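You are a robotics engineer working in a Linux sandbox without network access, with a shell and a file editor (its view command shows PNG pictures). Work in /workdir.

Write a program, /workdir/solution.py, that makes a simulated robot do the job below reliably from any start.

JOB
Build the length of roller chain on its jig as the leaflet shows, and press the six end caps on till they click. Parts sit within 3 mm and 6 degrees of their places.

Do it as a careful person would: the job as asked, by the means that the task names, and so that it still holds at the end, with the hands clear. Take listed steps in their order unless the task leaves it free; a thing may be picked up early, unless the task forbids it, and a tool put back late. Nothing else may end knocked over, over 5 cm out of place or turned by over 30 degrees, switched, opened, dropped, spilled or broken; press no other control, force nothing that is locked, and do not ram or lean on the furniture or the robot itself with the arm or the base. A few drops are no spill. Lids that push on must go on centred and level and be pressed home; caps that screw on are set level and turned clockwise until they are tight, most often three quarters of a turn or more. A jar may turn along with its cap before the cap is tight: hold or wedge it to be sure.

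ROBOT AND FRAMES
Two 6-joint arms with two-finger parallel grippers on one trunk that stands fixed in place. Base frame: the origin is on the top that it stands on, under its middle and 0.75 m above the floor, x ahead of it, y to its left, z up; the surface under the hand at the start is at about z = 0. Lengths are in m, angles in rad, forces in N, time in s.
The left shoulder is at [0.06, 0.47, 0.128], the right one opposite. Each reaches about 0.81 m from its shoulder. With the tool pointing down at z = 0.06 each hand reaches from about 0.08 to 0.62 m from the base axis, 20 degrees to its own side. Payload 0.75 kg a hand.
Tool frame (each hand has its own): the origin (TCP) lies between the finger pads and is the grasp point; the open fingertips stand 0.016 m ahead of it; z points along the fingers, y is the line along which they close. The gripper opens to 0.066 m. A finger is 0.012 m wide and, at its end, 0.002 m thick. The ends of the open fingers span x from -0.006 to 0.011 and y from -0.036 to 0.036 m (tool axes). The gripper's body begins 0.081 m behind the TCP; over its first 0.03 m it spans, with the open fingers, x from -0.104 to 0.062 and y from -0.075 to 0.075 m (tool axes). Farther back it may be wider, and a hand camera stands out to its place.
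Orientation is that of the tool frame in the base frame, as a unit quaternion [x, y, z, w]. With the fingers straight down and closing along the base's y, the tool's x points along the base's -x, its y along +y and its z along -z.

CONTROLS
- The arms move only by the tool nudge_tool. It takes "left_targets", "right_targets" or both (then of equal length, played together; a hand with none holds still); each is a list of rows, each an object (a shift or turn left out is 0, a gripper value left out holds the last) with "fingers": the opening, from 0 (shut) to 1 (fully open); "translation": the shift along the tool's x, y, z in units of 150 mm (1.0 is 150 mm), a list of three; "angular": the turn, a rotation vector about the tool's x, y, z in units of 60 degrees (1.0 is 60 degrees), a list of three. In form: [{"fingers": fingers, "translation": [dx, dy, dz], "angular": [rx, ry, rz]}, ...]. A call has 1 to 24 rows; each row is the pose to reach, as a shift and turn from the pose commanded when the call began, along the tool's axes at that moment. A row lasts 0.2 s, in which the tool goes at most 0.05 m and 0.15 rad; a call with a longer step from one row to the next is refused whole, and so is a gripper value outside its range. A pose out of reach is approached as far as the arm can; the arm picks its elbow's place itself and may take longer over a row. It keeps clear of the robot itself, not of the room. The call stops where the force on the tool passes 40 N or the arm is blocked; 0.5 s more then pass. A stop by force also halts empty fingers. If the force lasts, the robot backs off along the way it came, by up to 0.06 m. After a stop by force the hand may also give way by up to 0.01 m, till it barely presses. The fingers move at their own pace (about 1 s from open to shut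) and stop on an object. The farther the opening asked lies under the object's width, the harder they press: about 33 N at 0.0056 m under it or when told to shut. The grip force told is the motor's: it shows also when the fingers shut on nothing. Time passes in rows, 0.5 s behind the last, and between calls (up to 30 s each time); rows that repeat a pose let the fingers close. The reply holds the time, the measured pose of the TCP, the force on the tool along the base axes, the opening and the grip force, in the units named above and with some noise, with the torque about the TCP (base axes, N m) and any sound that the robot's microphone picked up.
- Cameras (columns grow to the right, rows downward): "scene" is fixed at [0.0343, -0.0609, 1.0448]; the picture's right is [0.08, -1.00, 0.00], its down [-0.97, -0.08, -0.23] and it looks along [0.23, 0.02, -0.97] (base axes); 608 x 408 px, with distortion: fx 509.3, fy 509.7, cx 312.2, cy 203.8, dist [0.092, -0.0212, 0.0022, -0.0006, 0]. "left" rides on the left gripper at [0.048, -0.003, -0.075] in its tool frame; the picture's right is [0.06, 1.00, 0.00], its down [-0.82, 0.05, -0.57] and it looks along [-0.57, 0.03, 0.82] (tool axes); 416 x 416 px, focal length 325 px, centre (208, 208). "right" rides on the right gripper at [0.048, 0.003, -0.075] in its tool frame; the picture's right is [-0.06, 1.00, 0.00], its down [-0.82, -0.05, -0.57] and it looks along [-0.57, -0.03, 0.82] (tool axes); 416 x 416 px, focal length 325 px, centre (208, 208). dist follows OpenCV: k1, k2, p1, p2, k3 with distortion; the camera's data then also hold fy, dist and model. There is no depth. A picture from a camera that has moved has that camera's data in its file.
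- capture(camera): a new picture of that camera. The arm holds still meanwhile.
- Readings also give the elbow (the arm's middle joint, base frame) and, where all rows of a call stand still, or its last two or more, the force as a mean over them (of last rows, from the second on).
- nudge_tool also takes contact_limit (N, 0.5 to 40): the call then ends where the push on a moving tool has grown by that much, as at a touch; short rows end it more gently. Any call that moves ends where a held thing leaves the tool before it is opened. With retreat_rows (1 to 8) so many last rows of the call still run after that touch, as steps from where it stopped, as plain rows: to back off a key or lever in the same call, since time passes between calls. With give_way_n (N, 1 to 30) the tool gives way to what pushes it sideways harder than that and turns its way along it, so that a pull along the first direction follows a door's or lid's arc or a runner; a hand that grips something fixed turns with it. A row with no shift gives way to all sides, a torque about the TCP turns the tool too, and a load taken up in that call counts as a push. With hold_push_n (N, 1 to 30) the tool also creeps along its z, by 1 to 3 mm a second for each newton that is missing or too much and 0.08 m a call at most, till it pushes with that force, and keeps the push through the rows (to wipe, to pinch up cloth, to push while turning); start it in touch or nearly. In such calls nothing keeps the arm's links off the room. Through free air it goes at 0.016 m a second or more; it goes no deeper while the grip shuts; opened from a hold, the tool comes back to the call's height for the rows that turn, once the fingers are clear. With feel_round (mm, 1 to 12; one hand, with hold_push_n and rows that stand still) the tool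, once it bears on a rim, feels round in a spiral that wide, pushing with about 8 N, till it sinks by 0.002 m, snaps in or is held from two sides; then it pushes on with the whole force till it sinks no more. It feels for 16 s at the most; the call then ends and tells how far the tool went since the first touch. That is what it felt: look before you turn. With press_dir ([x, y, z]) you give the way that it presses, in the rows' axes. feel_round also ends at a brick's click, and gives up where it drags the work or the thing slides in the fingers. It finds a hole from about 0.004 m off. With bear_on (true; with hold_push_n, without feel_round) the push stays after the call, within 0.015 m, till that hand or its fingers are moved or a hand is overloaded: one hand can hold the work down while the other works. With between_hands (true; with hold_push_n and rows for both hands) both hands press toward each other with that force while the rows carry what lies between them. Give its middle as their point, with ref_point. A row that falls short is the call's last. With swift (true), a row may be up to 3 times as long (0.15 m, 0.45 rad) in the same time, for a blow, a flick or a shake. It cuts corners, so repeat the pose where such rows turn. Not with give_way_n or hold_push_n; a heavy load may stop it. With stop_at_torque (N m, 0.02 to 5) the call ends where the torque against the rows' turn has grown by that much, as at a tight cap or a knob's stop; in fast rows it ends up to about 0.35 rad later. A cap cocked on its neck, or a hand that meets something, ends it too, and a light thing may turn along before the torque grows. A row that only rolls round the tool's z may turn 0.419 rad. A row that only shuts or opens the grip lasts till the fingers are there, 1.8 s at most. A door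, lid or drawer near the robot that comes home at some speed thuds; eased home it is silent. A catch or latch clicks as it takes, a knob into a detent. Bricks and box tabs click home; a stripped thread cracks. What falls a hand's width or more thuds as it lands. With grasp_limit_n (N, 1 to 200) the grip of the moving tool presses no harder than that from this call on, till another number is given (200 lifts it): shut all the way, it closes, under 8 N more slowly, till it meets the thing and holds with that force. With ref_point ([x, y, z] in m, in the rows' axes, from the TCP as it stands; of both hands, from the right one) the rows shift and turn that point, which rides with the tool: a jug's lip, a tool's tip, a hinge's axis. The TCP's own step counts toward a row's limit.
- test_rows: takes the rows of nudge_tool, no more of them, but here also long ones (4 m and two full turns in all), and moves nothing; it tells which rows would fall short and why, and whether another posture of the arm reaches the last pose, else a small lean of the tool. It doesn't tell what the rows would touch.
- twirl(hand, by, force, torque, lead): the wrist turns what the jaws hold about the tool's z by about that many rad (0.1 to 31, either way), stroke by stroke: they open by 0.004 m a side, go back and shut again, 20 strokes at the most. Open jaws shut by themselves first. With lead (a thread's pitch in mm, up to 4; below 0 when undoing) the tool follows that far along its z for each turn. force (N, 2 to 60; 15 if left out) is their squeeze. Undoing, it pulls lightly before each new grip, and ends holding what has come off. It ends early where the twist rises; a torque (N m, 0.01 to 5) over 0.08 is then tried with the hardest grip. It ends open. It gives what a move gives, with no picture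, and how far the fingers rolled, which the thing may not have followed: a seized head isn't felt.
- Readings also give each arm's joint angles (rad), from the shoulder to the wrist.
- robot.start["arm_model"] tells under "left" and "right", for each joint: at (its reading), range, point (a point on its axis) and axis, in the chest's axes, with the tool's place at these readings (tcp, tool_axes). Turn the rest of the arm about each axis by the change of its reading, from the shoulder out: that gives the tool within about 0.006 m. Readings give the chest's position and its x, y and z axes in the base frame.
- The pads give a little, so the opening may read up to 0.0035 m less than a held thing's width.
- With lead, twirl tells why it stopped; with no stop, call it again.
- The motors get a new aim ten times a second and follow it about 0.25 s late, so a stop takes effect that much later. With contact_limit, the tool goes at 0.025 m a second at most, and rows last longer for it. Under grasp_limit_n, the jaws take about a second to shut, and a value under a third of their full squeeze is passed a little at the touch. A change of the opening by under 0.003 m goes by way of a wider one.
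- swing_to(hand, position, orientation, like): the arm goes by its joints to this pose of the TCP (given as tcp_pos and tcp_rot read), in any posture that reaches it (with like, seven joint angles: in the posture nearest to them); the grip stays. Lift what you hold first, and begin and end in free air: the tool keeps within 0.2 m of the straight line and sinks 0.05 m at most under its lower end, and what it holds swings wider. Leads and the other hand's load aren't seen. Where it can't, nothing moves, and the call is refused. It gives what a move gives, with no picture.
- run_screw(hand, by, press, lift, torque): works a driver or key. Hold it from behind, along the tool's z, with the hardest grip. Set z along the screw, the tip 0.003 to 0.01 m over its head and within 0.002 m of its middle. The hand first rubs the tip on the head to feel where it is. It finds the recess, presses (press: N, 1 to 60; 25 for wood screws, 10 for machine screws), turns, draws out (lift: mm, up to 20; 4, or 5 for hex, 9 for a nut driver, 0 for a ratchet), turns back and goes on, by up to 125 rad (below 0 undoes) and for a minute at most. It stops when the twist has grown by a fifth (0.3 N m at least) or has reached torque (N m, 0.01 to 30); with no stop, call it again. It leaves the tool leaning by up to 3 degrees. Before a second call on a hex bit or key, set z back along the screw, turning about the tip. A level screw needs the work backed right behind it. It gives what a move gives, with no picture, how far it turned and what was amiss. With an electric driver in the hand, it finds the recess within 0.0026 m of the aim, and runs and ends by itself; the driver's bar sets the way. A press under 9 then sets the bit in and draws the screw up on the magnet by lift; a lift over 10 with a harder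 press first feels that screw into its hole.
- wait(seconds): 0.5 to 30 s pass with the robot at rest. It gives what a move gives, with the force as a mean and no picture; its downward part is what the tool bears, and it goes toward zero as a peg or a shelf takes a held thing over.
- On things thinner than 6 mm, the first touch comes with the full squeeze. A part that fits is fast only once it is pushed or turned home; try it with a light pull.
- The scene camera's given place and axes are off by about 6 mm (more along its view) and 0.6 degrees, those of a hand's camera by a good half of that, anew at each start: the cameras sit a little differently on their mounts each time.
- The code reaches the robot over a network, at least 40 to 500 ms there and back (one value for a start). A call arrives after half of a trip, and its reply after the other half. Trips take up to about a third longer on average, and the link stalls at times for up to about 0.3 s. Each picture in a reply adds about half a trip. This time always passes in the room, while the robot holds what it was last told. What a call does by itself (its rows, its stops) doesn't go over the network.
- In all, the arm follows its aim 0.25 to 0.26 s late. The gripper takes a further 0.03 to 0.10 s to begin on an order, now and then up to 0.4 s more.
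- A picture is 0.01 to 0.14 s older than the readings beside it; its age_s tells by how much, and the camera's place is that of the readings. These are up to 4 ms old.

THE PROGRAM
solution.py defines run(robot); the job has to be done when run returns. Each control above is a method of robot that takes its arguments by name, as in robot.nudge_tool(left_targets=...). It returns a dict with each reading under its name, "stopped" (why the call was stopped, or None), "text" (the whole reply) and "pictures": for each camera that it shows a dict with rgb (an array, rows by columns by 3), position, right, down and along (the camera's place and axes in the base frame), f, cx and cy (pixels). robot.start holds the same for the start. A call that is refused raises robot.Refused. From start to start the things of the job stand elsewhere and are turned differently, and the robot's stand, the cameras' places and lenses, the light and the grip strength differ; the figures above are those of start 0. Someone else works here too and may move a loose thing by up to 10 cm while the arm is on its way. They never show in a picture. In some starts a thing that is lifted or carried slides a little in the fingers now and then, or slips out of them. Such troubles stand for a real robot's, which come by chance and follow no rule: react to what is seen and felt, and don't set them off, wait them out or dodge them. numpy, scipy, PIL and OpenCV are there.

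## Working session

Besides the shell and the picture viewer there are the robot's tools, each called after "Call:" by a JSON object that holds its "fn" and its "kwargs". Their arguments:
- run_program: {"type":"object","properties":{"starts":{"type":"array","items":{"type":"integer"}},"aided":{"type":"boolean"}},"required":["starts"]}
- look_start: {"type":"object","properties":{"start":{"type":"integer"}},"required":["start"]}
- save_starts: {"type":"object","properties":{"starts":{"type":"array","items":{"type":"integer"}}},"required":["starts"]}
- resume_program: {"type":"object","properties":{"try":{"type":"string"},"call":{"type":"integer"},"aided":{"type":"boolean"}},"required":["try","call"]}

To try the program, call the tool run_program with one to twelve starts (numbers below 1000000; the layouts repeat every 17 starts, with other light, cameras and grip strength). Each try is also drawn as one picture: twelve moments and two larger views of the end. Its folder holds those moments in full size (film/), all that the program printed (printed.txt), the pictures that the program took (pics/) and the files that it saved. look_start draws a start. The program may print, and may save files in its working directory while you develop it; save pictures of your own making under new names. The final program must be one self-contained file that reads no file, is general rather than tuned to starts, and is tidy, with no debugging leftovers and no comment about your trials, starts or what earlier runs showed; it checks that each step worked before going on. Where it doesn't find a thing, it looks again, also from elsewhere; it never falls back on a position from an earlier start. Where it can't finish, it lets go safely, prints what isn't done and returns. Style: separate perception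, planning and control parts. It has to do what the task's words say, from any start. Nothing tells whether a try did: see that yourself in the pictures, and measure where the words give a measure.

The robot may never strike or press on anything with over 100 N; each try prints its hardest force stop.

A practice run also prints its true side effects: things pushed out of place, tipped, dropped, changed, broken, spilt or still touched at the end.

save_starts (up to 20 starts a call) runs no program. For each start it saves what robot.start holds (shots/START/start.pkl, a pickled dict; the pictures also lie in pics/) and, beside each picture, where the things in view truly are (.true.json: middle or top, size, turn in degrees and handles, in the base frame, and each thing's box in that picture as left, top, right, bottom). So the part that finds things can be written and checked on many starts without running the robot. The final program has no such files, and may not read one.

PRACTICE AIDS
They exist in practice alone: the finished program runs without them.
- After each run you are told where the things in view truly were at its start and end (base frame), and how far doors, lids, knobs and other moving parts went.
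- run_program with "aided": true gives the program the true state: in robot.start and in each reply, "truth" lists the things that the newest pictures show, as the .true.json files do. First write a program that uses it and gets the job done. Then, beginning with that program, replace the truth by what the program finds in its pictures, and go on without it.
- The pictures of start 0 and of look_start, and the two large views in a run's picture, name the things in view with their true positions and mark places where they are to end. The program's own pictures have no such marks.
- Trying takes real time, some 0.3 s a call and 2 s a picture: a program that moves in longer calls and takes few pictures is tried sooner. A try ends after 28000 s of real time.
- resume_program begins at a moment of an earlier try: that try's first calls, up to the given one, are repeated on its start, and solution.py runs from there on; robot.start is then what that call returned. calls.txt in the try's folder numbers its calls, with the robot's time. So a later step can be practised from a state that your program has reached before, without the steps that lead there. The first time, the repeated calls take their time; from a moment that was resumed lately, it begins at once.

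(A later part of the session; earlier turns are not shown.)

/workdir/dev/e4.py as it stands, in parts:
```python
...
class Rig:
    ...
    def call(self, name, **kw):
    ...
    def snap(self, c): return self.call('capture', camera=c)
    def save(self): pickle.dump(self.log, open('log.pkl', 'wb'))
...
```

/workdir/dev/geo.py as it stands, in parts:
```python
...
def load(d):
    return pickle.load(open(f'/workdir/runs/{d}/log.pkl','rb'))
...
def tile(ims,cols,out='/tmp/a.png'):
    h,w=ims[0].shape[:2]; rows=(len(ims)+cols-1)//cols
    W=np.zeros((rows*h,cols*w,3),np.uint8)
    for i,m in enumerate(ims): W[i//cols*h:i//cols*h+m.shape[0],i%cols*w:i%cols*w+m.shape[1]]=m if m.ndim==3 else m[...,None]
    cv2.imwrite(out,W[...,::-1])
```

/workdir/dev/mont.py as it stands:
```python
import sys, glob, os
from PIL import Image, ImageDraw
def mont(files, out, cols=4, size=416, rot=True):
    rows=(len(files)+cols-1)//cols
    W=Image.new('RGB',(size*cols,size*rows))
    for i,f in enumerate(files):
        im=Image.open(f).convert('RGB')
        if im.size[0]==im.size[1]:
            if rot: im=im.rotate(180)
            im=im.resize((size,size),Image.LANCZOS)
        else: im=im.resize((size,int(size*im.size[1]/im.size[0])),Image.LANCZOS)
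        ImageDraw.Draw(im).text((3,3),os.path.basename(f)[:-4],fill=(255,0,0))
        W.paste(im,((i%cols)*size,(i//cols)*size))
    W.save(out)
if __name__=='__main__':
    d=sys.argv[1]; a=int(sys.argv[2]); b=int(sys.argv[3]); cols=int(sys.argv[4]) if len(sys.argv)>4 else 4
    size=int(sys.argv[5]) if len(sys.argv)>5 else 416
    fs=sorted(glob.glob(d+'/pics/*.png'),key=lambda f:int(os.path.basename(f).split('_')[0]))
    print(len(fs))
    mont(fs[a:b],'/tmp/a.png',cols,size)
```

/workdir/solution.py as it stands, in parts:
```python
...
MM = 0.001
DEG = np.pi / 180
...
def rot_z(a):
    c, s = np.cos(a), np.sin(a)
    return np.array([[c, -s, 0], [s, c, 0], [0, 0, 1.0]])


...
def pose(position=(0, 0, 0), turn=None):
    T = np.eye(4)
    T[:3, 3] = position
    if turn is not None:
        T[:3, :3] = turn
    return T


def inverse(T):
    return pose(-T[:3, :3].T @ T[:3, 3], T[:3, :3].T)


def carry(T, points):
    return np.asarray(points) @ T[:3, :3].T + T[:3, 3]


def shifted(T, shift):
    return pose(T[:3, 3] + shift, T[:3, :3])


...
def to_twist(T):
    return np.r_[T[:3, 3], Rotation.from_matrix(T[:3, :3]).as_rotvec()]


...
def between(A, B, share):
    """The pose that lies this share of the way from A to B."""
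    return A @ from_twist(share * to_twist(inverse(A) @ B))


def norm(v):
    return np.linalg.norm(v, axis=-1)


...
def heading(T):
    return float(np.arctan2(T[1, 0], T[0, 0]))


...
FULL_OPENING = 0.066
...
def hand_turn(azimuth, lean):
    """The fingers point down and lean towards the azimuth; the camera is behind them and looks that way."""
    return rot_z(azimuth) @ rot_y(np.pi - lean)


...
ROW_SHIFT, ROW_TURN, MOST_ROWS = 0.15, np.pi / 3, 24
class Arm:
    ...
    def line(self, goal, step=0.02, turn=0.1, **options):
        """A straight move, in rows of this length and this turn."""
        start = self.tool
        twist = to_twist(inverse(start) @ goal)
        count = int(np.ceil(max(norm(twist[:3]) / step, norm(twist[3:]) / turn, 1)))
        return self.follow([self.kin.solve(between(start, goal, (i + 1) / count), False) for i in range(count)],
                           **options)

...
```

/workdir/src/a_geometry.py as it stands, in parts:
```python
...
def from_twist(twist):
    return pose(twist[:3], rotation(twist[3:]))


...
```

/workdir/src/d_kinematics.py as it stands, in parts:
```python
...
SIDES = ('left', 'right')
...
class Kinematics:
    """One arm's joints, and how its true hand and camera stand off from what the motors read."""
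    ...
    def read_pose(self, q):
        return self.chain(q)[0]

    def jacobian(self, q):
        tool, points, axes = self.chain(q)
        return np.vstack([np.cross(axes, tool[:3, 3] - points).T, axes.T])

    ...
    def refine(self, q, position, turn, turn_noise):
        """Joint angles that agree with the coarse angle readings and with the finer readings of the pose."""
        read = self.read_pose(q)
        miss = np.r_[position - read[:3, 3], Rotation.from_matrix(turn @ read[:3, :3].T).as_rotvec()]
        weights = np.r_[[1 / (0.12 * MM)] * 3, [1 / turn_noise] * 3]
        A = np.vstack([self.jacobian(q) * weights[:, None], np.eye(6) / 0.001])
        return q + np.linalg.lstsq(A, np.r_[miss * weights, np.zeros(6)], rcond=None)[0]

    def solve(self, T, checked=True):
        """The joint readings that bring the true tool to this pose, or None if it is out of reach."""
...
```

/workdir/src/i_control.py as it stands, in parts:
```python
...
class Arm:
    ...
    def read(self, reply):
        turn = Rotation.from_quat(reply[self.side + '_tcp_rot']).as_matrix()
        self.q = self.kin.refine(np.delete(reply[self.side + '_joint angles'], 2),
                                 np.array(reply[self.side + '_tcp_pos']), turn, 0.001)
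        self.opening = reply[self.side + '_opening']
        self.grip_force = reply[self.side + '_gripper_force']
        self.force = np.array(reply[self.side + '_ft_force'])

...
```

```bash
cd /workdir; cat > dev/j1.py <<'E'
import sys; sys.path.insert(0,'/workdir/dev')
for f in ['a_geometry','b_shape','d_kinematics']: exec(open(f'/workdir/src/{f}.py').read())
from geo import load
np.set_printoptions(suppress=True,linewidth=200,precision=1)
def series(run,side):
    L=load(run); k=Kinematics(side,[0.06,0.47 if side=='left' else -0.47,0.128])
    def rd(r): return k.refine(np.delete(r[side+'_joint angles'],2),np.array(r[side+'_tcp_pos']),Rotation.from_quat(r[side+'_tcp_rot']).as_matrix(),0.001)
    q=rd(L[0][2]); C=k.read_pose(q); out=[]
    for n,kw,r in L[1:]:
        if 'left_tcp_pos' not in r: continue
        rows=kw.get(side+'_targets')
        if rows:
            C=C@from_twist(np.r_[np.array(rows[-1].get('translation',[0,0,0]))*0.15,np.array(rows[-1].get('angular',[0,0,0]))*np.pi/3])
        q2=rd(r); out.append((n if rows or n=='wait' else 'other',len(rows or []),k.solve(C,False),q,q2,r)); q=q2
    return out
if __name__=='__main__':
    prev=None
    for n,m,a,q0,q1,r in series(sys.argv[1],sys.argv[2]):
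        if n=='other': continue
        print(n[:4],m,'aim-q0',(a-q0)*1000,'dq',(q1-q0)*1000,'left',(a-q1)*1000)
E
python3 dev/j1.py 007_start10 left | head -60
```

```text
nudg 9 aim-q0 [ 499.6 -120.4  383.7 -730.6 -335.8  707.1] dq [ 501.4 -124.8  373.  -731.1 -333.1  701.9] left [-1.8  4.4 10.7  0.5 -2.7  5.2]
nudg 2 aim-q0 [ -6.9 -12.6 -15.1   6.2   3.2  -5.1] dq [-0.2 -0.7 -0.3 -1.6  3.8  3.8] left [ -6.7 -11.9 -14.8   7.8  -0.6  -8.9]
nudg 2 aim-q0 [ -9.6 -15.1 -18.4  11.8  -4.6 -14.1] dq [ -2.2  -0.1 -10.7   5.2  -0.4  -6.1] left [ -7.4 -15.   -7.7   6.6  -4.2  -8. ]
nudg 2 aim-q0 [ -8.  -15.4  12.9   5.4  -5.8  -8. ] dq [-0.2 -1.2  7.5 -1.1  0.3  1.1] left [ -7.8 -14.2   5.4   6.5  -6.2  -9. ]
nudg 2 aim-q0 [ -8.3 -14.2 -11.6   7.8  -7.6  -9.2] dq [-0.9 -0.5 -0.6  3.3 -0.4  0.1] left [ -7.4 -13.6 -11.    4.5  -7.2  -9.3]
nudg 2 aim-q0 [ -7.4 -13.6 -13.3  -1.1  -8.3  -9.6] dq [-1.6 -0.5 -5.5 -0.1 -1.8 -0.5] left [ -5.8 -13.1  -7.9  -1.   -6.4  -9.1]
wait 0 aim-q0 [ -5.8 -13.1  -7.9  -1.   -6.4  -9.1] dq [-0.3 -0.7 -1.8 -0.  -0.1 -0.6] left [ -5.5 -12.4  -6.   -1.   -6.4  -8.5]
nudg 2 aim-q0 [ 1.5 14.7 11.5 -3.1 -7.2 -0. ] dq [ 0.6 10.4  5.5 -4.5 -6.7 -1. ] left [ 0.9  4.3  6.   1.4 -0.6  0.9]
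nudg 2 aim-q0 [  1.8 -12.7 -11.1   7.1   5.    2.5] dq [ 2.8 -0.4  0.6  3.2  7.6  5.3] left [ -0.9 -12.3 -11.7   3.9  -2.5  -2.8]
nudg 2 aim-q0 [ -6.  -15.8 -15.3  -0.1  -6.5  -8.4] dq [-0.1 -0.5 -3.5  0.4 -0.2  0.3] left [ -6.  -15.3 -11.8  -0.5  -6.3  -8.7]
nudg 2 aim-q0 [ -7.6 -15.5 -11.8  -1.8  -7.9 -10.3] dq [-1.4 -1.6 -3.4 -0.6 -1.  -2. ] left [ -6.2 -13.9  -8.4  -1.2  -6.9  -8.3]
nudg 2 aim-q0 [ -4.9 -13.9  12.2  -1.6  -6.9  -8.3] dq [-0.2 -1.   6.7 -0.7 -2.7 -7.4] left [ -4.7 -12.9   5.5  -0.8  -4.2  -0.9]
wait 0 aim-q0 [ -4.7 -12.9   5.5  -0.8  -4.2  -0.9] dq [-0.1 -1.1  1.3  0.  -0.3  0. ] left [ -4.6 -11.8   4.2  -0.9  -3.9  -0.9]
nudg 3 aim-q0 [-20.  -23.   33.6  -4.7 -25.9   6.1] dq [-14.6  -9.6  26.4  -3.2 -16.2   4.9] left [ -5.3 -13.4   7.3  -1.5  -9.7   1.3]
nudg 2 aim-q0 [ -6.  -13.5  -9.7  -1.5 -14.    2.3] dq [ -1.8  -1.8  -0.3  -1.6 -11.9   5.7] left [ -4.3 -11.7  -9.4   0.1  -2.1  -3.4]
nudg 2 aim-q0 [  0.9 -11.7 -10.7   5.7   4.   -9. ] dq [-0.2 -1.8 -1.   0.2  7.3 -0.7] left [ 1.1 -9.9 -9.7  5.5 -3.3 -8.3]
nudg 2 aim-q0 [ 2.5 10.6 -6.1  6.2 -7.7 -9.9] dq [ 2.1  3.6 -0.3  2.7  0.3 -2.6] left [ 0.4  7.  -5.8  3.5 -8.  -7.3]
nudg 2 aim-q0 [ -5.  -10.   -3.4  -1.2  -9.6  -5.9] dq [ 1.7  0.4 -0.2 -1.3 -2.3 -0.6] left [ -6.7 -10.3  -3.2   0.1  -7.3  -5.3]
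wait 0 aim-q0 [ -6.7 -10.3  -3.2   0.1  -7.3  -5.3] dq [-0.6 -0.7 -1.4  0.3  0.5  0.3] left [-6.1 -9.6 -1.8 -0.3 -7.7 -5.6]
nudg 3 aim-q0 [ 28.4  19.3 -30.1   6.5  26.8  11.7] dq [ 29.8   7.9 -13.5  -0.9  25.3  16.9] left [ -1.4  11.3 -16.6   7.5   1.5  -5.2]
nudg 2 aim-q0 [ -5.4  12.4 -23.1   9.1   4.3  -9.2] dq [-0.3  1.4 -3.5  0.2  0.1  0.5] left [ -5.1  10.9 -19.6   8.9   4.2  -9.7]
nudg 2 aim-q0 [ -6.8  -7.  -22.7  10.3   6.9 -12. ] dq [ -1.5   0.6 -10.9   4.3   7.3  -5.1] left [ -5.3  -7.7 -11.8   6.   -0.3  -6.9]
nudg 2 aim-q0 [-3.9 -8.8  8.8  0.4 -6.  -1.4] dq [ 0.1 -0.1 -0.2 -1.3 -0.2 -0.9] left [-4.  -8.7  9.1  1.7 -5.8 -0.5]
nudg 2 aim-q0 [-3.2 -9.7 12.6  2.5 -7.4  1.1] dq [-0.3 -0.6  6.8 -1.6 -0.9  2.4] left [-2.9 -9.1  5.8  4.  -6.5 -1.3]
wait 0 aim-q0 [-2.9 -9.1  5.8  4.  -6.5 -1.3] dq [-0.1 -0.6  1.4 -0.1 -0.4  0.2] left [-2.8 -8.5  4.4  4.1 -6.1 -1.5]
nudg 3 aim-q0 [ 11.3 -11.5  22.5  -0.  -13.3  18.6] dq [10.5  0.2 19.  -5.  -9.2 21.7] left [  0.8 -11.8   3.5   5.   -4.1  -3.1]
nudg 2 aim-q0 [  0.1 -12.8 -14.8   9.    1.6  -8.3] dq [ 0.4 -1.1 -8.9  4.9  7.1 -2.5] left [ -0.3 -11.7  -6.    4.   -5.5  -5.8]
nudg 2 aim-q0 [ -0.9 -11.8  11.1   0.  -11.1  -1.8] dq [ 0.3 -0.5  8.1 -2.7 -7.8  2. ] left [ -1.1 -11.3   3.    2.7  -3.3  -3.8]
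nudg 2 aim-q0 [ -3.8 -11.3  -0.5   6.7   2.3  -7.8] dq [-0.3  0.2  0.4  3.9  4.  -8.9] left [ -3.5 -11.5  -0.8   2.8  -1.7   1. ]
nudg 2 aim-q0 [ -2.8 -11.4 -14.4  -1.2  -5.7   7.2] dq [-0.3 -1.1 -1.2 -2.2 -3.2  7.8] left [ -2.5 -10.4 -13.2   1.   -2.5  -0.6]
wait 0 aim-q0 [ -2.5 -10.4 -13.2   1.   -2.5  -0.6] dq [ 0.4 -0.6 -2.5 -1.5  0.2  1. ] left [ -2.9  -9.7 -10.7   2.5  -2.7  -1.6]
nudg 3 aim-q0 [-20.   15.9 -26.6  10.3  -1.2 -30. ] dq [-15.8   8.8 -18.2   6.    0.4 -25.8] left [-4.2  7.2 -8.4  4.3 -1.6 -4.2]
nudg 2 aim-q0 [-4.8 -9.8  8.7  0.3 -1.5 -0.2] dq [ 0.2  0.3  0.9 -0.9  0.7  0.2] left [ -5.  -10.1   7.8   1.2  -2.2  -0.5]
nudg 2 aim-q0 [ -5.7 -13.7   9.9  -0.4  -3.9   1.1] dq [-1.3 -0.4  1.5 -1.7 -1.   4.8] left [ -4.5 -13.2   8.4   1.3  -2.8  -3.7]
nudg 2 aim-q0 [  0.8 -14.    9.1   2.5  -1.9  -9.3] dq [ 0.2 -0.4  4.5 -0.2  1.6 -2.5] left [  0.6 -13.6   4.5   2.8  -3.5  -6.8]
nudg 2 aim-q0 [ -0.1 -13.9 -15.3   3.8  -4.9  -5.9] dq [-0.2 -1.  -4.1  0.6  0.6 -4.9] left [  0.  -12.9 -11.2   3.1  -5.4  -1. ]
wait 0 aim-q0 [  0.  -12.9 -11.2   3.1  -5.4  -1. ] dq [ 0.3 -0.7 -2.6 -0.9 -0.1  0.8] left [ -0.3 -12.2  -8.6   4.   -5.3  -1.8]
nudg 3 aim-q0 [-18.9 -29.3  31.6   4.7 -18.  -13.3] dq [-13.  -13.8  24.6  -0.3  -8.9  -3.9] left [ -6.  -15.5   6.9   5.   -9.1  -9.4]
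nudg 2 aim-q0 [ -7.6 -18.1 -10.1   5.2 -12.1 -10.7] dq [ 0.  -2.5 -3.2 -0.9 -5.  -5.6] left [ -7.7 -15.6  -6.9   6.1  -7.1  -5.1]
nudg 2 aim-q0 [ -7.9 -15.8  10.1   8.6  -5.5   0.2] dq [-2.8 -0.5 -0.4  2.1 -0.2 -0.7] left [ -5.1 -15.2  10.5   6.6  -5.3   0.9]
nudg 2 aim-q0 [  0.5 -15.3  12.8   2.5  -1.4   4.4] dq [ 0.2 -0.6  2.3  0.1  2.9  4.6] left [  0.3 -14.7  10.5   2.4  -4.2  -0.3]
nudg 2 aim-q0 [  0.9 -14.7   6.2   0.8  -8.2  -1.5] dq [-0.2 -0.5  0.5  0.3  0.9  0.5] left [  1.1 -14.2   5.8   0.6  -9.1  -2. ]
wait 0 aim-q0 [  1.1 -14.2   5.8   0.6  -9.1  -2. ] dq [ 0.6 -1.2  1.1 -1.2 -1.  -0.2] left [  0.5 -13.    4.7   1.8  -8.1  -1.8]
nudg 2 aim-q0 [  7.3  20.3 -28.3   9.4   5.   -0.3] dq [  5.1  18.  -27.8   5.4  12.1  -0.6] left [ 2.2  2.3 -0.5  4.1 -7.1  0.2]
nudg 2 aim-q0 [  2.1 -14.7  16.5  -0.8 -12.8   1.5] dq [ 1.5 -0.9  9.  -2.3 -6.8  2.2] left [  0.6 -13.8   7.5   1.5  -5.9  -0.7]
nudg 2 aim-q0 [ -0.9 -17.4   7.9   0.5  -0.4  -2.3] dq [ 0.7 -0.5  1.1 -0.4  2.7  0.8] left [ -1.6 -16.9   6.8   0.9  -3.1  -3. ]
nudg 2 aim-q0 [ -5.8 -19.2 -10.6   0.4  -7.1  -7. ] dq [ -1.4   0.5 -10.5   0.4   1.5  -3.3] left [ -4.4 -19.7  -0.1   0.   -8.6  -3.7]
nudg 2 aim-q0 [ -0.4 -22.5  16.9  -1.1 -10.7   0.3] dq [  0.1  -8.8  11.5  -2.7 -10.4   0.8] left [ -0.4 -13.7   5.4   1.7  -0.3  -0.5]
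nudg 2 aim-q0 [  0.3   6.9 -11.6   3.2   6.5   1.1] dq [ 0.7  2.9 -4.5 -0.4  9.3  5. ] left [-0.4  4.  -7.1  3.5 -2.8 -3.9]
nudg 2 aim-q0 [ -1.4   5.6  14.7   2.2 -12.7  -1. ] dq [  0.5  -0.5  13.6  -3.8 -11.5   4.9] left [-1.9  6.   1.2  6.  -1.2 -6. ]
nudg 2 aim-q0 [ -5.4   9.3 -11.    8.8  -5.9  -1.5] dq [-0.8  4.6 -4.   3.3 -0.1 -2. ] left [-4.5  4.7 -7.   5.5 -5.9  0.4]
nudg 2 aim-q0 [ -3.5   1.5  14.7   0.1 -11.3   6.5] dq [-0.2  0.6  7.9 -3.5 -8.2  5.6] left [-3.3  0.9  6.8  3.6 -3.   0.9]
nudg 2 aim-q0 [-0.2  5.8 11.5  2.2 -7.2  5.4] dq [-0.1  0.3  4.8 -1.7 -0.4  8.3] left [-0.1  5.6  6.7  3.9 -6.8 -2.9]
nudg 2 aim-q0 [  0.7   8.4  11.4   2.5 -13.   -0. ] dq [ 0.7  4.4  1.5 -1.5 -3.6  3.4] left [ 0.   4.   9.8  4.  -9.4 -3.5]
nudg 2 aim-q0 [ -1.    1.   17.2   2.6 -15.1   1. ] dq [ 0.2  1.   7.6 -1.  -4.8  6. ] left [ -1.2   0.    9.7   3.5 -10.3  -5. ]
nudg 4 aim-q0 [ -3.  -23.4 -38.3  16.   22.9 -35.8] dq [ -0.1  -3.2 -33.1  11.9  26.6 -30.7] left [ -2.9 -20.2  -5.2   4.   -3.6  -5.2]
nudg 2 aim-q0 [ -3.1 -24.2  11.8  -0.   -7.7  -1.2] dq [ 0.  -8.   4.5 -1.9 -2.3  2.5] left [ -3.1 -16.2   7.3   1.9  -5.3  -3.7]
nudg 2 aim-q0 [-3.1  4.4  3.9  0.5 -1.2 -7.6] dq [ 0.2  0.3  0.1 -1.9  0.7  0.1] left [-3.2  4.1  3.8  2.4 -2.  -7.8]
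nudg 5 aim-q0 [ -2.9  12.5  30.8  -3.9 -29.9  18.5] dq [ -0.2   7.   23.5  -6.8 -21.9  25.9] left [-2.7  5.5  7.3  3.  -8.  -7.4]
nudg 5 aim-q0 [ -2.4  16.1  30.1  -3.8 -32.6  15.2] dq [  0.3  11.1  19.7  -7.1 -22.9  22.6] left [-2.7  5.1 10.4  3.3 -9.7 -7.4]Exception ignored on flushing sys.stdout:
BrokenPipeError: [Errno 32] Broken pipe
```

```bash
cd /workdir; cat > dev/j2.py <<'E'
from j1 import *
np.set_printoptions(precision=3)
for side in SIDES:
    k=Kinematics(side,[0.06,0.47 if side=='left' else -0.47,0.128])
    S=[];Tq=[]
    for n,m,a,q0,q1,r in series(sys.argv[1],side):
        if n=='other': continue
        S.append(a-q1); Tq.append(k.jacobian(q1).T@np.r_[r[side+'_ft_force'],r[side+'_wrist_torque']])
    S=np.array(S)[2:];Tq=np.array(Tq)[2:]
    for j in range(6):
        A=np.c_[S[:,j],np.ones(len(S))]; c=np.linalg.lstsq(A,Tq[:,j],rcond=None)[0]
        print(side,j,'kp %.1f  zero at %.1f mrad  resid %.3f Nm  sd %.3f'%(c[0],-c[1]/c[0]*1000,(Tq[:,j]-A@c).std(),Tq[:,j].std()))
E
cd dev; python3 j2.py 007_start10
```

```text
left 0 kp -29.9  zero at 8.0 mrad  resid 0.764 Nm  sd 0.772
left 1 kp -55.4  zero at 3.9 mrad  resid 0.830 Nm  sd 1.035
left 2 kp -185.1  zero at -3.0 mrad  resid 1.084 Nm  sd 1.844
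left 3 kp 3.5  zero at -22.9 mrad  resid 0.417 Nm  sd 0.417
left 4 kp 32.5  zero at 10.8 mrad  resid 1.029 Nm  sd 1.041
left 5 kp -2.3  zero at 2.3 mrad  resid 0.029 Nm  sd 0.031
right 0 kp 9.3  zero at -30.0 mrad  resid 0.867 Nm  sd 0.867
right 1 kp -56.3  zero at -6.2 mrad  resid 0.894 Nm  sd 1.087
right 2 kp -224.6  zero at -1.8 mrad  resid 1.095 Nm  sd 2.017
right 3 kp 4.2  zero at 24.5 mrad  resid 0.429 Nm  sd 0.429
right 4 kp 38.5  zero at 9.4 mrad  resid 1.289 Nm  sd 1.298
right 5 kp -0.6  zero at -0.2 mrad  resid 0.030 Nm  sd 0.030
```

```bash
cd /workdir; cat > dev/e5run.py <<'E'
def run(robot):
    rig = Rig(robot); rng = np.random.default_rng(0)
    rig.arms['right'].line(pose([0.3, -0.35, 0.25], hand_turn(0, 0)))
    data = []
    for s, p in [('left', [0.26, 0.1, 0.2]), ('right', [0.26, -0.05, 0.2])]:
        a = rig.arms[s]
        T = pose(p, hand_turn(0, 0.7))
        a.line(T, 0.03)
        rig.call('swing_to', hand=s, position=T[:3, 3].tolist(), orientation=Rotation.from_matrix(T[:3, :3]).as_quat().tolist())
        e = a.kin.errors; a.kin.errors = e * 0
        aim = a.kin.solve(T); a.kin.errors = e
        print('after swing', (aim - a.q) * 1000)
        q00 = a.q.copy()
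        for k in range(130):
            want = rng.uniform(-1, 1, 6) * np.array([7, 18, 15, 7, 7, 7]) * MM
            new = a.q + want - 0.1 * (a.q - q00)
            tw = to_twist(inverse(a.kin.read_pose(aim)) @ a.kin.read_pose(new))
            q0 = a.q
            r = rig.call('nudge_tool', **{s + '_targets': [dict(translation=(tw[:3] / 0.15).tolist(), angular=(tw[3:] / ROW_TURN).tolist())] * 2})
            q1 = a.q; t1 = r['time']
            r = rig.call('wait', seconds=1.5)
            data.append((s, aim, new, q0, q1, a.q, r['time'] - t1)); aim = new
        a.slack = aim - a.q
        a.line(shifted(T, [0, -0.3 * a.kin.sign, 0.05]), 0.03)
    pickle.dump(data, open('data.pkl', 'wb'))
    rig.save()
E
cat src/a_*.py src/d_*.py src/i_*.py dev/e4.py dev/e5run.py > solution.py
```

```text
(no output)
```

Call:
{"fn": "run_program", "kwargs": {"starts": [10]}}

```text
start 10: the program ran to its end; ended at 907 s after 527 calls; force stops 0; side effects: none; picture: runs/008_start10/film.png
truly, at the start (base frame, m): pin link middle [0.38, 0.145, 0.073], turned -80.0 degrees; outer plate middle [0.206, 0.423, 0.025], turned -92.0 degrees; pin link middle [0.357, 0.01, 0.073], turned 84.0 degrees; outer plate middle [0.203, 0.353, 0.025], turned -92.0 degrees; pin link middle [0.397, 0.409, 0.073], turned -178.0 degrees; outer plate middle [0.2, 0.283, 0.025], turned -92.0 degrees; inner link middle [0.115, 0.301, 0.007], turned -21.0 degrees; inner link middle [0.192, 0.026, 0.007], turned 85.0 degrees; conveyor roller middle [0.26, -0.17, 0.07], turned -87.0 degrees; conveyor roller middle [0.264, -0.234, 0.07], turned -87.0 degrees; conveyor roller middle [0.267, -0.299, 0.07], turned -87.0 degrees; conveyor roller middle [0.32, -0.166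, 0.07], turned -87.0 degrees; conveyor roller middle [0.323, -0.231, 0.07], turned -87.0 degrees; conveyor roller middle [0.327, -0.296, 0.07], turned -87.0 degrees; end cap middle [0.158, -0.176, 0.023], turned -87.0 degrees; end cap middle [0.162, -0.241, 0.023], turned -87.0 degrees
truly, at the end (base frame, m): pin link middle [0.38, 0.145, 0.073], turned -80.0 degrees; outer plate middle [0.206, 0.423, 0.025], turned -92.0 degrees; pin link middle [0.357, 0.01, 0.073], turned 84.0 degrees; outer plate middle [0.203, 0.353, 0.025], turned -92.0 degrees; pin link middle [0.397, 0.409, 0.073], turned -178.0 degrees; outer plate middle [0.2, 0.283, 0.025], turned -92.0 degrees; inner link middle [0.115, 0.301, 0.007], turned -21.0 degrees; inner link middle [0.192, 0.026, 0.007], turned 85.0 degrees; conveyor roller middle [0.256, -0.187, 0.07], turned -91.0 degrees; conveyor roller middle [0.261, -0.251, 0.07], turned -86.0 degrees; conveyor roller middle [0.266, -0.316, 0.07], turned -86.0 degrees; conveyor roller middle [0.316, -0.182, 0.07], turned -84.0 degrees; conveyor roller middle [0.321, -0.247, 0.07], turned -87.0 degrees; conveyor roller middle [0.326, -0.312, 0.07], turned -86.0 degrees; end cap middle [0.155, -0.196, 0.023], turned -86.0 degrees; end cap middle [0.159, -0.26, 0.023], turned -86.0 degrees
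after swing [-0.62 -4.21 -2.97 -1.94  1.97 -0.36]
after swing [  1.93 -10.67 -13.86 -12.9    5.32   3.12]
```

```bash
cd /workdir; cat > dev/plot.py <<'E'
import numpy as np, cv2
def scatter(sets,xl,yl,title='',size=(400,330),gx=5,gy=5):
    W,H=size; im=np.full((H,W,3),255,np.uint8)
    fx=lambda x:int((x-xl[0])/(xl[1]-xl[0])*W); fy=lambda y:int(H-(y-yl[0])/(yl[1]-yl[0])*H)
    for x in np.arange(np.ceil(xl[0]/gx)*gx,xl[1],gx): cv2.line(im,(fx(x),0),(fx(x),H),(0,0,0) if abs(x)<1e-9 else (220,220,220))
    for y in np.arange(np.ceil(yl[0]/gy)*gy,yl[1],gy): cv2.line(im,(0,fy(y)),(W,fy(y)),(0,0,0) if abs(y)<1e-9 else (220,220,220))
    for (X,Y),c in zip(sets,[(255,0,0),(0,0,255),(0,160,0),(200,0,200)]):
        for x,y in zip(X,Y): cv2.circle(im,(fx(x),fy(y)),2,c,-1)
    cv2.putText(im,title,(5,15),0,0.5,(0,0,0)); cv2.rectangle(im,(0,0),(W-1,H-1),(0,0,0)); return im
E
cat > dev/j3.py <<'E'
from geo import *; from plot import *
D=pickle.load(open('/workdir/runs/008_start10/data.pkl','rb')); ims=[]
for s in ['left','right']:
    d=[x[1:] for x in D if x[0]==s]; a0,a,q0,q1,q2=[np.array([x[i] for x in d])*1000 for i in range(5)]
    print(np.mean([x[5] for x in d]))
    for j in range(6):
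        R=[12,25,22,12,12,12][j]
        ims.append(scatter([((a-q0)[:,j],(q1-q0)[:,j]),((a-q1)[:,j],(q2-q1)[:,j])],(-R,R),(-R*.8,R*.8),f'{s} {j}'))
tile(ims,4)
E
cd dev; python3 j3.py
```

```text
2.259999999999999
2.256153846153849
```

View /tmp/a.png

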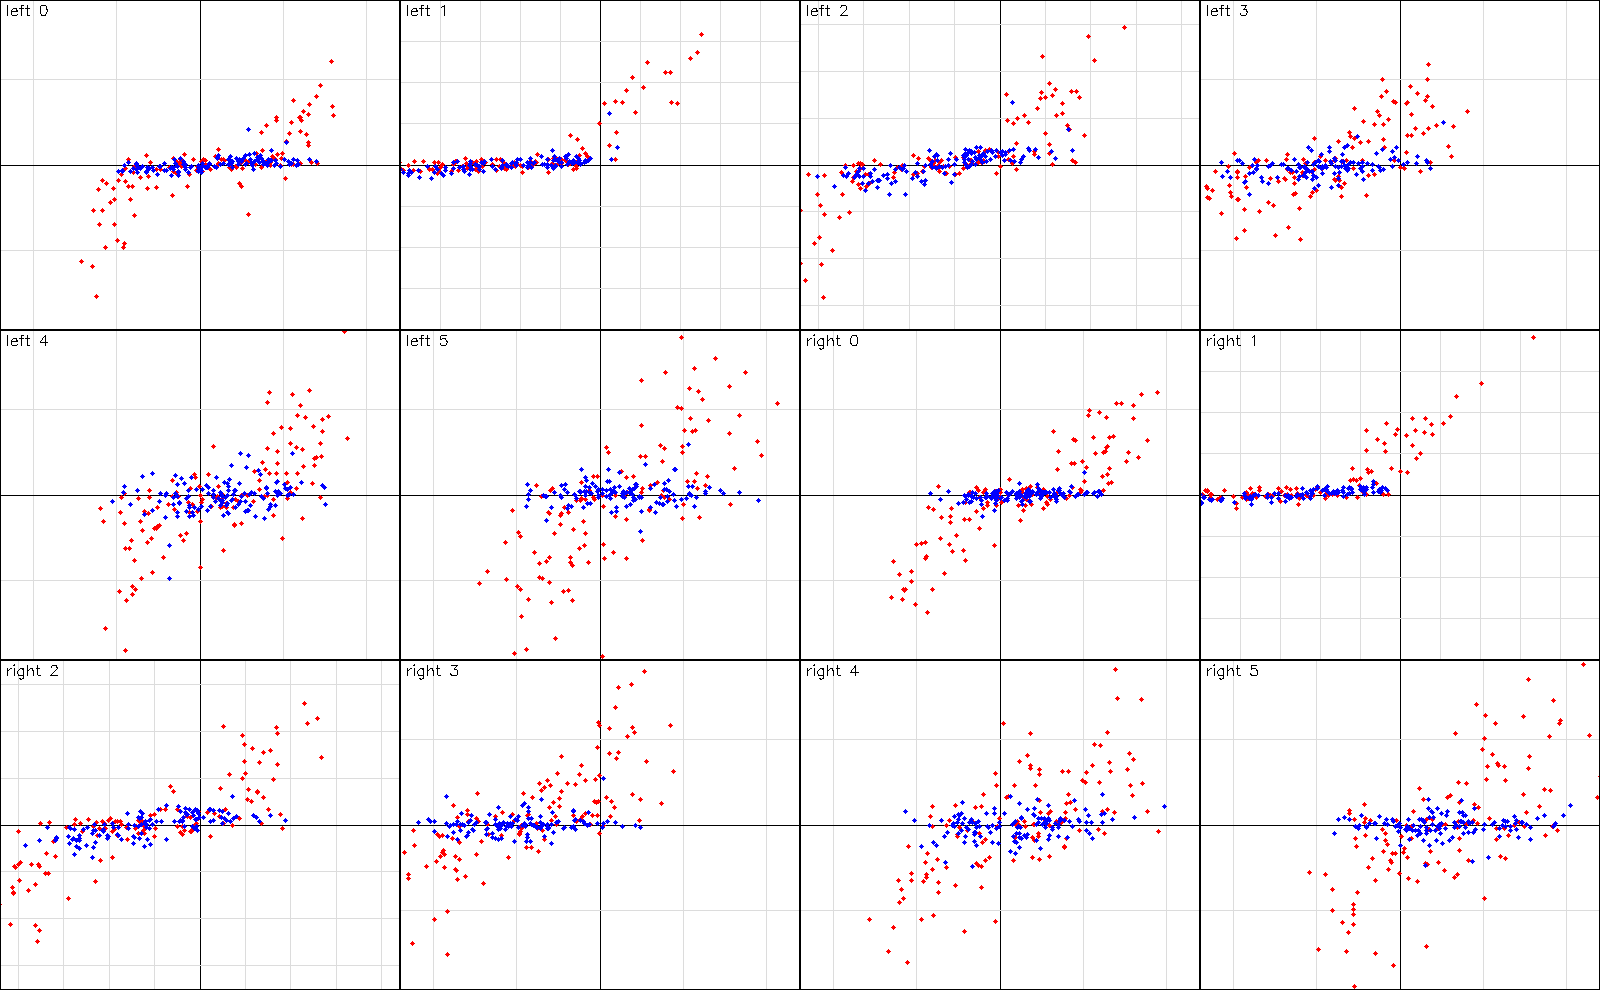

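```bash
cd /workdir; cat > src/i_control.py <<'E'


# ======================================================================================================
# Control: the arms
# ======================================================================================================

DRAG = np.array([0.003, 0.008, 0.0065, 0.002, 0.0015, 0.001])       # how far a sliding joint trails its aim
STICK = np.array([0.0055, 0.014, 0.012, 0.0055, 0.0055, 0.0055])    # how far it may lie from it at rest
ROW_SHIFT, ROW_TURN, MOST_ROWS = 0.15, np.pi / 3, 24


class Arm:
    """Moves one hand to true poses. It keeps count of how far each motor's aim leads its joint (the slack)."""

    def __init__(self, rig, kinematics):
        self.rig, self.kin, self.side = rig, kinematics, kinematics.side
        self.q, self.slack = np.zeros(6), np.zeros(6)
        self.opening, self.grip_force, self.force = FULL_OPENING, 0.0, np.zeros(3)

    def read(self, reply):
        turn = Rotation.from_quat(reply[self.side + '_tcp_rot']).as_matrix()
        q = self.kin.refine(np.delete(reply[self.side + '_joint angles'], 2),
                            np.array(reply[self.side + '_tcp_pos']), turn, 0.001)
        self.slack, self.q = self.slack - (q - self.q) * self.q.any(), q
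        self.opening = reply[self.side + '_opening']
        self.grip_force = reply[self.side + '_gripper_force']
        self.force = np.array(reply[self.side + '_ft_force'])

    @property
    def tool(self):
        return self.kin.tool(self.q)

    def send(self, aims, opening=None, touching=False, **options):
        """Plays these joint aims, one a row. Returns whether the call ran to its end."""
        start, before = inverse(self.kin.read_pose(self.q + self.slack)), self.q
        rows = []
        for aim in aims:
            twist = to_twist(start @ self.kin.read_pose(aim))
            rows.append({'translation': (twist[:3] / ROW_SHIFT).tolist(), 'angular': (twist[3:] / ROW_TURN).tolist()})
            if opening is not None:
                rows[-1]['fingers'] = float(np.clip(opening / FULL_OPENING, 0, 1))
        reply = self.rig.call('nudge_tool', **{self.side + '_targets': rows}, **options)
        if reply['stopped']:
            self.slack = np.zeros(6)
            return False
        self.slack = aims[-1] - self.q
        if not touching:
            way = np.sign(self.q - before)
            slid = (np.abs(self.q - before) > 0.004) & (way * (aims[-1] - aims[max(len(aims) - 3, 0)]) >= 0)
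            self.slack = np.clip(self.slack + 0.35 * slid * (way * DRAG - self.slack), -1.3 * STICK, 1.3 * STICK)
        return True

    def follow(self, path, opening=None, touching=False, **options):
        """Goes through these joint angles, one a row, leading each joint by its drag."""
        for first in range(0, len(path), MOST_ROWS - 1):
            aims, at, lead = [], self.q, self.slack
            for q in path[first:first + MOST_ROWS - 1]:
                moving = np.abs(q - at) > 0.25 * DRAG + 0.0007
                lead = np.where(moving, np.sign(q - at) * DRAG, lead if aims else 0)
                at = np.where(moving, q, at)
                aims.append(q + lead)
            if not self.send(aims + aims[-1:], opening, touching, **options):
                return False
        return True

    def line(self, goal, step=0.02, turn=0.1, **options):
        """A straight move, in rows of this length and this turn."""
        start = self.tool
        twist = to_twist(inverse(start) @ goal)
        count = int(np.ceil(max(norm(twist[:3]) / step, norm(twist[3:]) / turn, 1)))
        return self.follow([self.kin.solve(between(start, goal, (i + 1) / count), False) for i in range(count)],
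                           **options)

    def miss(self, goal, points, dip=False):
        """How far points that ride with the tool lie from where the goal puts them; with dip, as they will
        lie once the shoulder alone has brought them to the goal's height."""
        q = self.q + (self.dip_to(goal, points) if dip else 0)
        return carry(self.kin.tool(q), points) - carry(goal, points)

    def dip_to(self, goal, points):
        """The shoulder's turn that brings the points to the goal's height."""
        shoulder = np.array([0, 0.01, 0, 0, 0, 0])
        now, turned, wanted = (carry(T, points)[:, 2].mean() for T in (self.tool, self.kin.tool(self.q + shoulder), goal))
        return shoulder * (wanted - now) / (turned - now)

    def aim(self, goal, points, within=0.35 * MM, dip=False, tries=12):
        """Brings the points over their places with the wrist alone, whose steps are the finest."""
        urge = np.zeros(3)
        for _ in range(tries):
            miss = self.miss(goal, points, dip)[:, :2]
            if norm(miss).max() < within:
                break
            now = carry(self.tool, points)
            slopes = np.array([(carry(self.kin.tool(self.q + 1e-3 * step), points) - now)[:, :2].ravel() / 1e-3
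                               for step in np.eye(6)[3:]]).T
            turn = np.linalg.solve(slopes.T @ slopes + 0.008 ** 2 * np.eye(3), -slopes.T @ miss.ravel())
            moving = np.abs(turn) * np.abs(slopes).max(0) > 0.45 * within
            lead = np.sign(turn) * np.maximum(np.abs(turn) + DRAG[3:], 0.6 * STICK[3:]) + urge * (urge * turn > 0)
            before = self.q
            self.send([self.q + np.r_[0, 0, 0, lead * moving]] * 2, touching=True)
            stuck = moving & (np.sign(turn) * (self.q - before)[3:] < 0.3 * np.abs(turn))
            urge = np.where(stuck, urge * (urge * turn > 0) + 0.0013 * np.sign(turn), 0.5 * urge)
        self.tries = _
        return norm(self.miss(goal, points, dip)[:, :2]).max()

    def dip(self, goal, points, step=1.5 * MM, **options):
        """Lowers the points to the goal's height with the shoulder alone, so that the aim is kept."""
        turn = self.dip_to(goal, points)
        count = int(np.ceil(abs(self.miss(goal, points)[:, 2].mean()) / step)) + 1
        lead = np.sign(turn) * DRAG
        return self.send([self.q + lead + turn * min(i + 1, count) / count for i in range(count + 1)][-MOST_ROWS:],
                         touching=True, **options)

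    def set_fingers(self, opening, **options):
        self.send([self.q + self.slack] * 2, opening, True, **options)
E
cat > dev/e6run.py <<'E'
JIG = pose([0.2612, 0.0495, 0.021], rot_z(89.8 * DEG))
def slot(i, z=0): return JIG @ pose([(i - 2.5) * 0.03175, 0, z])
ENDS = np.array([[0.015875, 0, 0], [-0.015875, 0, 0]])
def near(rig, name, xy):
    c = [t for t in rig.truth if t['name'] == name]
    t = min(c, key=lambda t: norm(np.array(t['centre'][:2]) - xy)); return t
def show(rig, name, xy):
    rig.snap('scene')
    try: t = near(rig, name, xy); print('   truth', t['centre'], t['yaw'], t['tilt'], t['foot_top_z'])
    except ValueError: print('   truth none')
def state(a, tag): print(tag, '#%d' % (len(a.rig.log) - 1), 'p', a.tool[:3, 3] * 1000, 'open %.1f' % (a.opening * 1000), 'grip', a.grip_force, 'F', a.force, 'slack', a.slack * 1000)
def up(T, h): return shifted(T, [0, 0, h])
def flip_to(P, az):
    return P @ pose(turn=rot_z(np.pi)) if np.cos(heading(P) - az - np.pi / 2) < 0 else P
def pick(rig, a, P, G, opening, back=0.06, lift=0.05, **kw):
    T = P @ G
    pre = T @ pose([0, 0, -back])
    a.line(up(pre, max(0, 0.22 - pre[2, 3])), 0.03, opening=opening); a.line(pre); rig.snap(a.side)
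    a.line(T @ pose([0, 0, -0.006]), 0.01); a.line(T, 0.003)
    print('aim', a.aim(T, [[0, 0.02, 0.005], [0, -0.02, 0.005]]) * 1000, a.tries); rig.snap(a.side)
    G = inverse(P) @ a.tool
    a.set_fingers(0, **kw); state(a, 'gripped'); rig.snap(a.side)
    a.line(up(T, lift), 0.01); state(a, 'lifted'); rig.snap(a.side)
    return G
def run(robot):
    rig = Rig(robot); L, R = rig.arms['left'], rig.arms['right']
    R.line(pose([0.3, -0.4, 0.3], hand_turn(0, 0)))
    for xy, s, lean, h in [((0.38, 0.145), 4.5, 35, 0.065), ((0.357, 0.01), 2.5, 0, 0.133)]:
        rig.snap('scene'); t = near(rig, 'pin link', xy)
        P = flip_to(pose(t['centre'][:2] + [0], rot_z(t['yaw'] * DEG)), 0)
        G = pose([0, 0, h], hand_turn(-np.pi / 2, lean * DEG))
        L.line(up(L.tool, 0.25 - L.tool[2, 3]))
        G = pick(rig, L, P, G, 0.055, lift=0.04)
        show(rig, 'pin link', xy)
        pts = carry(inverse(G), ENDS)
        L.line(slot(s, 0.02) @ G, 0.015); rig.snap('left')
        L.line(slot(s, 0.008) @ G, 0.004); L.line(slot(s, 0.003) @ G, 0.002)
        print('aim', L.aim(slot(s) @ G, pts, dip=True) * 1000, L.tries, L.miss(slot(s) @ G, pts) * 1000); rig.snap('left')
        show(rig, 'pin link', slot(s)[:2, 3])
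        L.dip(slot(s, -0.004) @ G, pts); state(L, 'dipped'); print(L.miss(slot(s) @ G, pts) * 1000); rig.snap('left')
        L.line(slot(s, -0.014) @ G, 0.002, touching=True); state(L, 'down'); print(L.miss(slot(s) @ G, pts) * 1000); rig.snap('left')
        show(rig, 'pin link', slot(s)[:2, 3])
        L.slack *= 1; L.send([L.q] * 2, touching=True)
        L.set_fingers(0.046); state(L, 'opened'); rig.snap('left')
        L.line(L.tool @ pose([0, 0, -0.06]), 0.01); rig.snap('left')
        show(rig, 'pin link', slot(s)[:2, 3])
    rig.save()
E
cat src/a_*.py src/d_*.py src/i_*.py dev/e4.py dev/e6run.py > solution.py
```

```text
(no output)
```

Call:
{"fn": "run_program", "kwargs": {"starts": [10], "aided": true}}

```text
start 10: the program ran to its end; ended at 98 s after 84 calls; force stops 0; side effects: none; picture: runs/009_start10/film.png
truly, at the start (base frame, m): pin link middle [0.38, 0.145, 0.073], turned -80.0 degrees; outer plate middle [0.206, 0.423, 0.025], turned -92.0 degrees; pin link middle [0.357, 0.01, 0.073], turned 84.0 degrees; outer plate middle [0.203, 0.353, 0.025], turned -92.0 degrees; pin link middle [0.397, 0.409, 0.073], turned -178.0 degrees; outer plate middle [0.2, 0.283, 0.025], turned -92.0 degrees; inner link middle [0.115, 0.301, 0.007], turned -21.0 degrees; inner link middle [0.192, 0.026, 0.007], turned 85.0 degrees; conveyor roller middle [0.26, -0.17, 0.07], turned -87.0 degrees; conveyor roller middle [0.264, -0.234, 0.07], turned -87.0 degrees; conveyor roller middle [0.267, -0.299, 0.07], turned -87.0 degrees; conveyor roller middle [0.32, -0.166, 0.07], turned -87.0 degrees; conveyor roller middle [0.323, -0.231, 0.07], turned -87.0 degrees; conveyor roller middle [0.327, -0.296, 0.07], turned -87.0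 degrees; end cap middle [0.158, -0.176, 0.023], turned -87.0 degrees; end cap middle [0.162, -0.241, 0.023], turned -87.0 degrees
truly, at the end (base frame, m): pin link middle [0.26, 0.114, 0.084], turned -90.0 degrees; outer plate middle [0.206, 0.423, 0.025], turned -92.0 degrees; pin link middle [0.185, 0.05, 0.016], turned 91.0 degrees; outer plate middle [0.203, 0.353, 0.025], turned -92.0 degrees; pin link middle [0.397, 0.409, 0.073], turned -178.0 degrees; outer plate middle [0.2, 0.283, 0.025], turned -92.0 degrees; inner link middle [0.115, 0.301, 0.007], turned -21.0 degrees; inner link middle [0.192, 0.026, 0.007], turned 85.0 degrees; conveyor roller middle [0.26, -0.17, 0.07], turned -87.0 degrees; conveyor roller middle [0.264, -0.234, 0.07], turned -87.0 degrees; conveyor roller middle [0.267, -0.299, 0.07], turned -87.0 degrees; conveyor roller middle [0.32, -0.166, 0.07], turned -87.0 degrees; conveyor roller middle [0.323, -0.231, 0.07], turned -87.0 degrees; conveyor roller middle [0.327, -0.296, 0.07], turned -87.0 degrees; end cap middle [0.158, -0.176, 0.023], turned -87.0 degrees; end cap middle [0.162, -0.241, 0.023], turned -87.0 degrees
aim 0.31382222109187885 1
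gripped #11 p [380.33 145.06  65.84] open 36.0 grip 33.3 F [-1.1  2.5  0.7] slack [ 0.15 -0.29  0.7   3.45  0.88  0.47]
lifted #13 p [379.18 145.75  99.64] open 36.0 grip 33.5 F [ 0.3 -0.8 -7.3] slack [ -0.25 -14.09  -8.92   1.4    2.73  -1.31]
   truth [0.379, 0.146, 0.107] -80.0 1 [0.034, 0.18]
aim 0.19510134449865985 6 [[ 0.2  -1.01  3.96]
 [ 0.38 -1.    4.44]]
   truth [0.262, 0.113, 0.098] -90.0 1 [0.025, 0.171]
dipped #28 p [261.33 113.34  84.65] open 36.0 grip 33.0 F [-1.3  3.9  2.7] slack [-1.   13.6  -1.4   1.76  3.42 -6.6 ]
[[-0.46 -0.17 -2.18]
 [-0.23 -0.17 -2.01]]
down #30 p [262.02 113.08  76.7 ] open 35.9 grip 31.7 F [-2.7 -0.1  9.8] slack [-2.71 15.46  7.17  5.33 -8.43 -4.15]
[[  0.95  -0.34 -10.11]
 [  0.98  -0.34  -9.98]]
   truth [0.263, 0.113, 0.084] -90.0 2 [0.011, 0.157]
opened #34 p [262.48 113.44  77.33] open 45.9 grip 0.1 F [ 0.8 -2.6 -0.1] slack [-0.64  0.81 -0.77  4.99 -2.36 -9.53]
   truth [0.26, 0.114, 0.084] -90.0 0 [0.011, 0.156]
aim 0.33319411403886523 9
gripped #56 p [356.97  10.05 157.51] open 36.0 grip 32.5 F [ 3.7 -6.6 -0.2] slack [ 1.1   1.07  1.05 -8.16 -1.04  0.53]
lifted #58 p [356.29  10.75 181.31] open 36.0 grip 33.4 F [-10.2  16.6  -7.8] slack [ 4.99 12.35  3.9  -7.15 -7.15  1.88]
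   truth [0.357, 0.012, 0.097] 84.0 2 [0.024, 0.17]
aim 0.3419939694615088 7 [[ 0.2  -0.3   0.02]
 [ 0.21 -0.3   0.19]]
   truth [0.261, 0.049, 0.094] 90.0 0 [0.021, 0.166]
dipped #74 p [261.19  49.54 177.25] open 35.9 grip 32.7 F [-0.5  1.   0.8] slack [ 0.07 17.8  -4.19  0.07  7.5   0.07]
[[ 0.79 -1.38 -0.81]
 [ 0.8  -1.37 -0.52]]
down #76 p [262.67  48.91 176.6 ] open 36.0 grip 32.9 F [ 4.  -7.5 16. ] slack [ 1.34 34.19  7.72  3.35  8.35 -0.15]
[[ 4.6  -5.61 -1.73]
 [ 4.62 -5.59 -0.71]]
   truth [0.262, 0.048, 0.093] 90.0 1 [0.02, 0.165]
opened #80 p [262.27  49.52 176.92] open 46.1 grip 0.2 F [ 1.7 -2.7 -1.1] slack [-0.04  5.   -6.63 -0.43  4.82  0.01]
   truth [0.26, 0.114, 0.084] -90.0 0 [0.011, 0.156]
```

```bash
cd /workdir; python3 dev/mont.py runs/009_start10 3 40 7 280
```

```text
33
```

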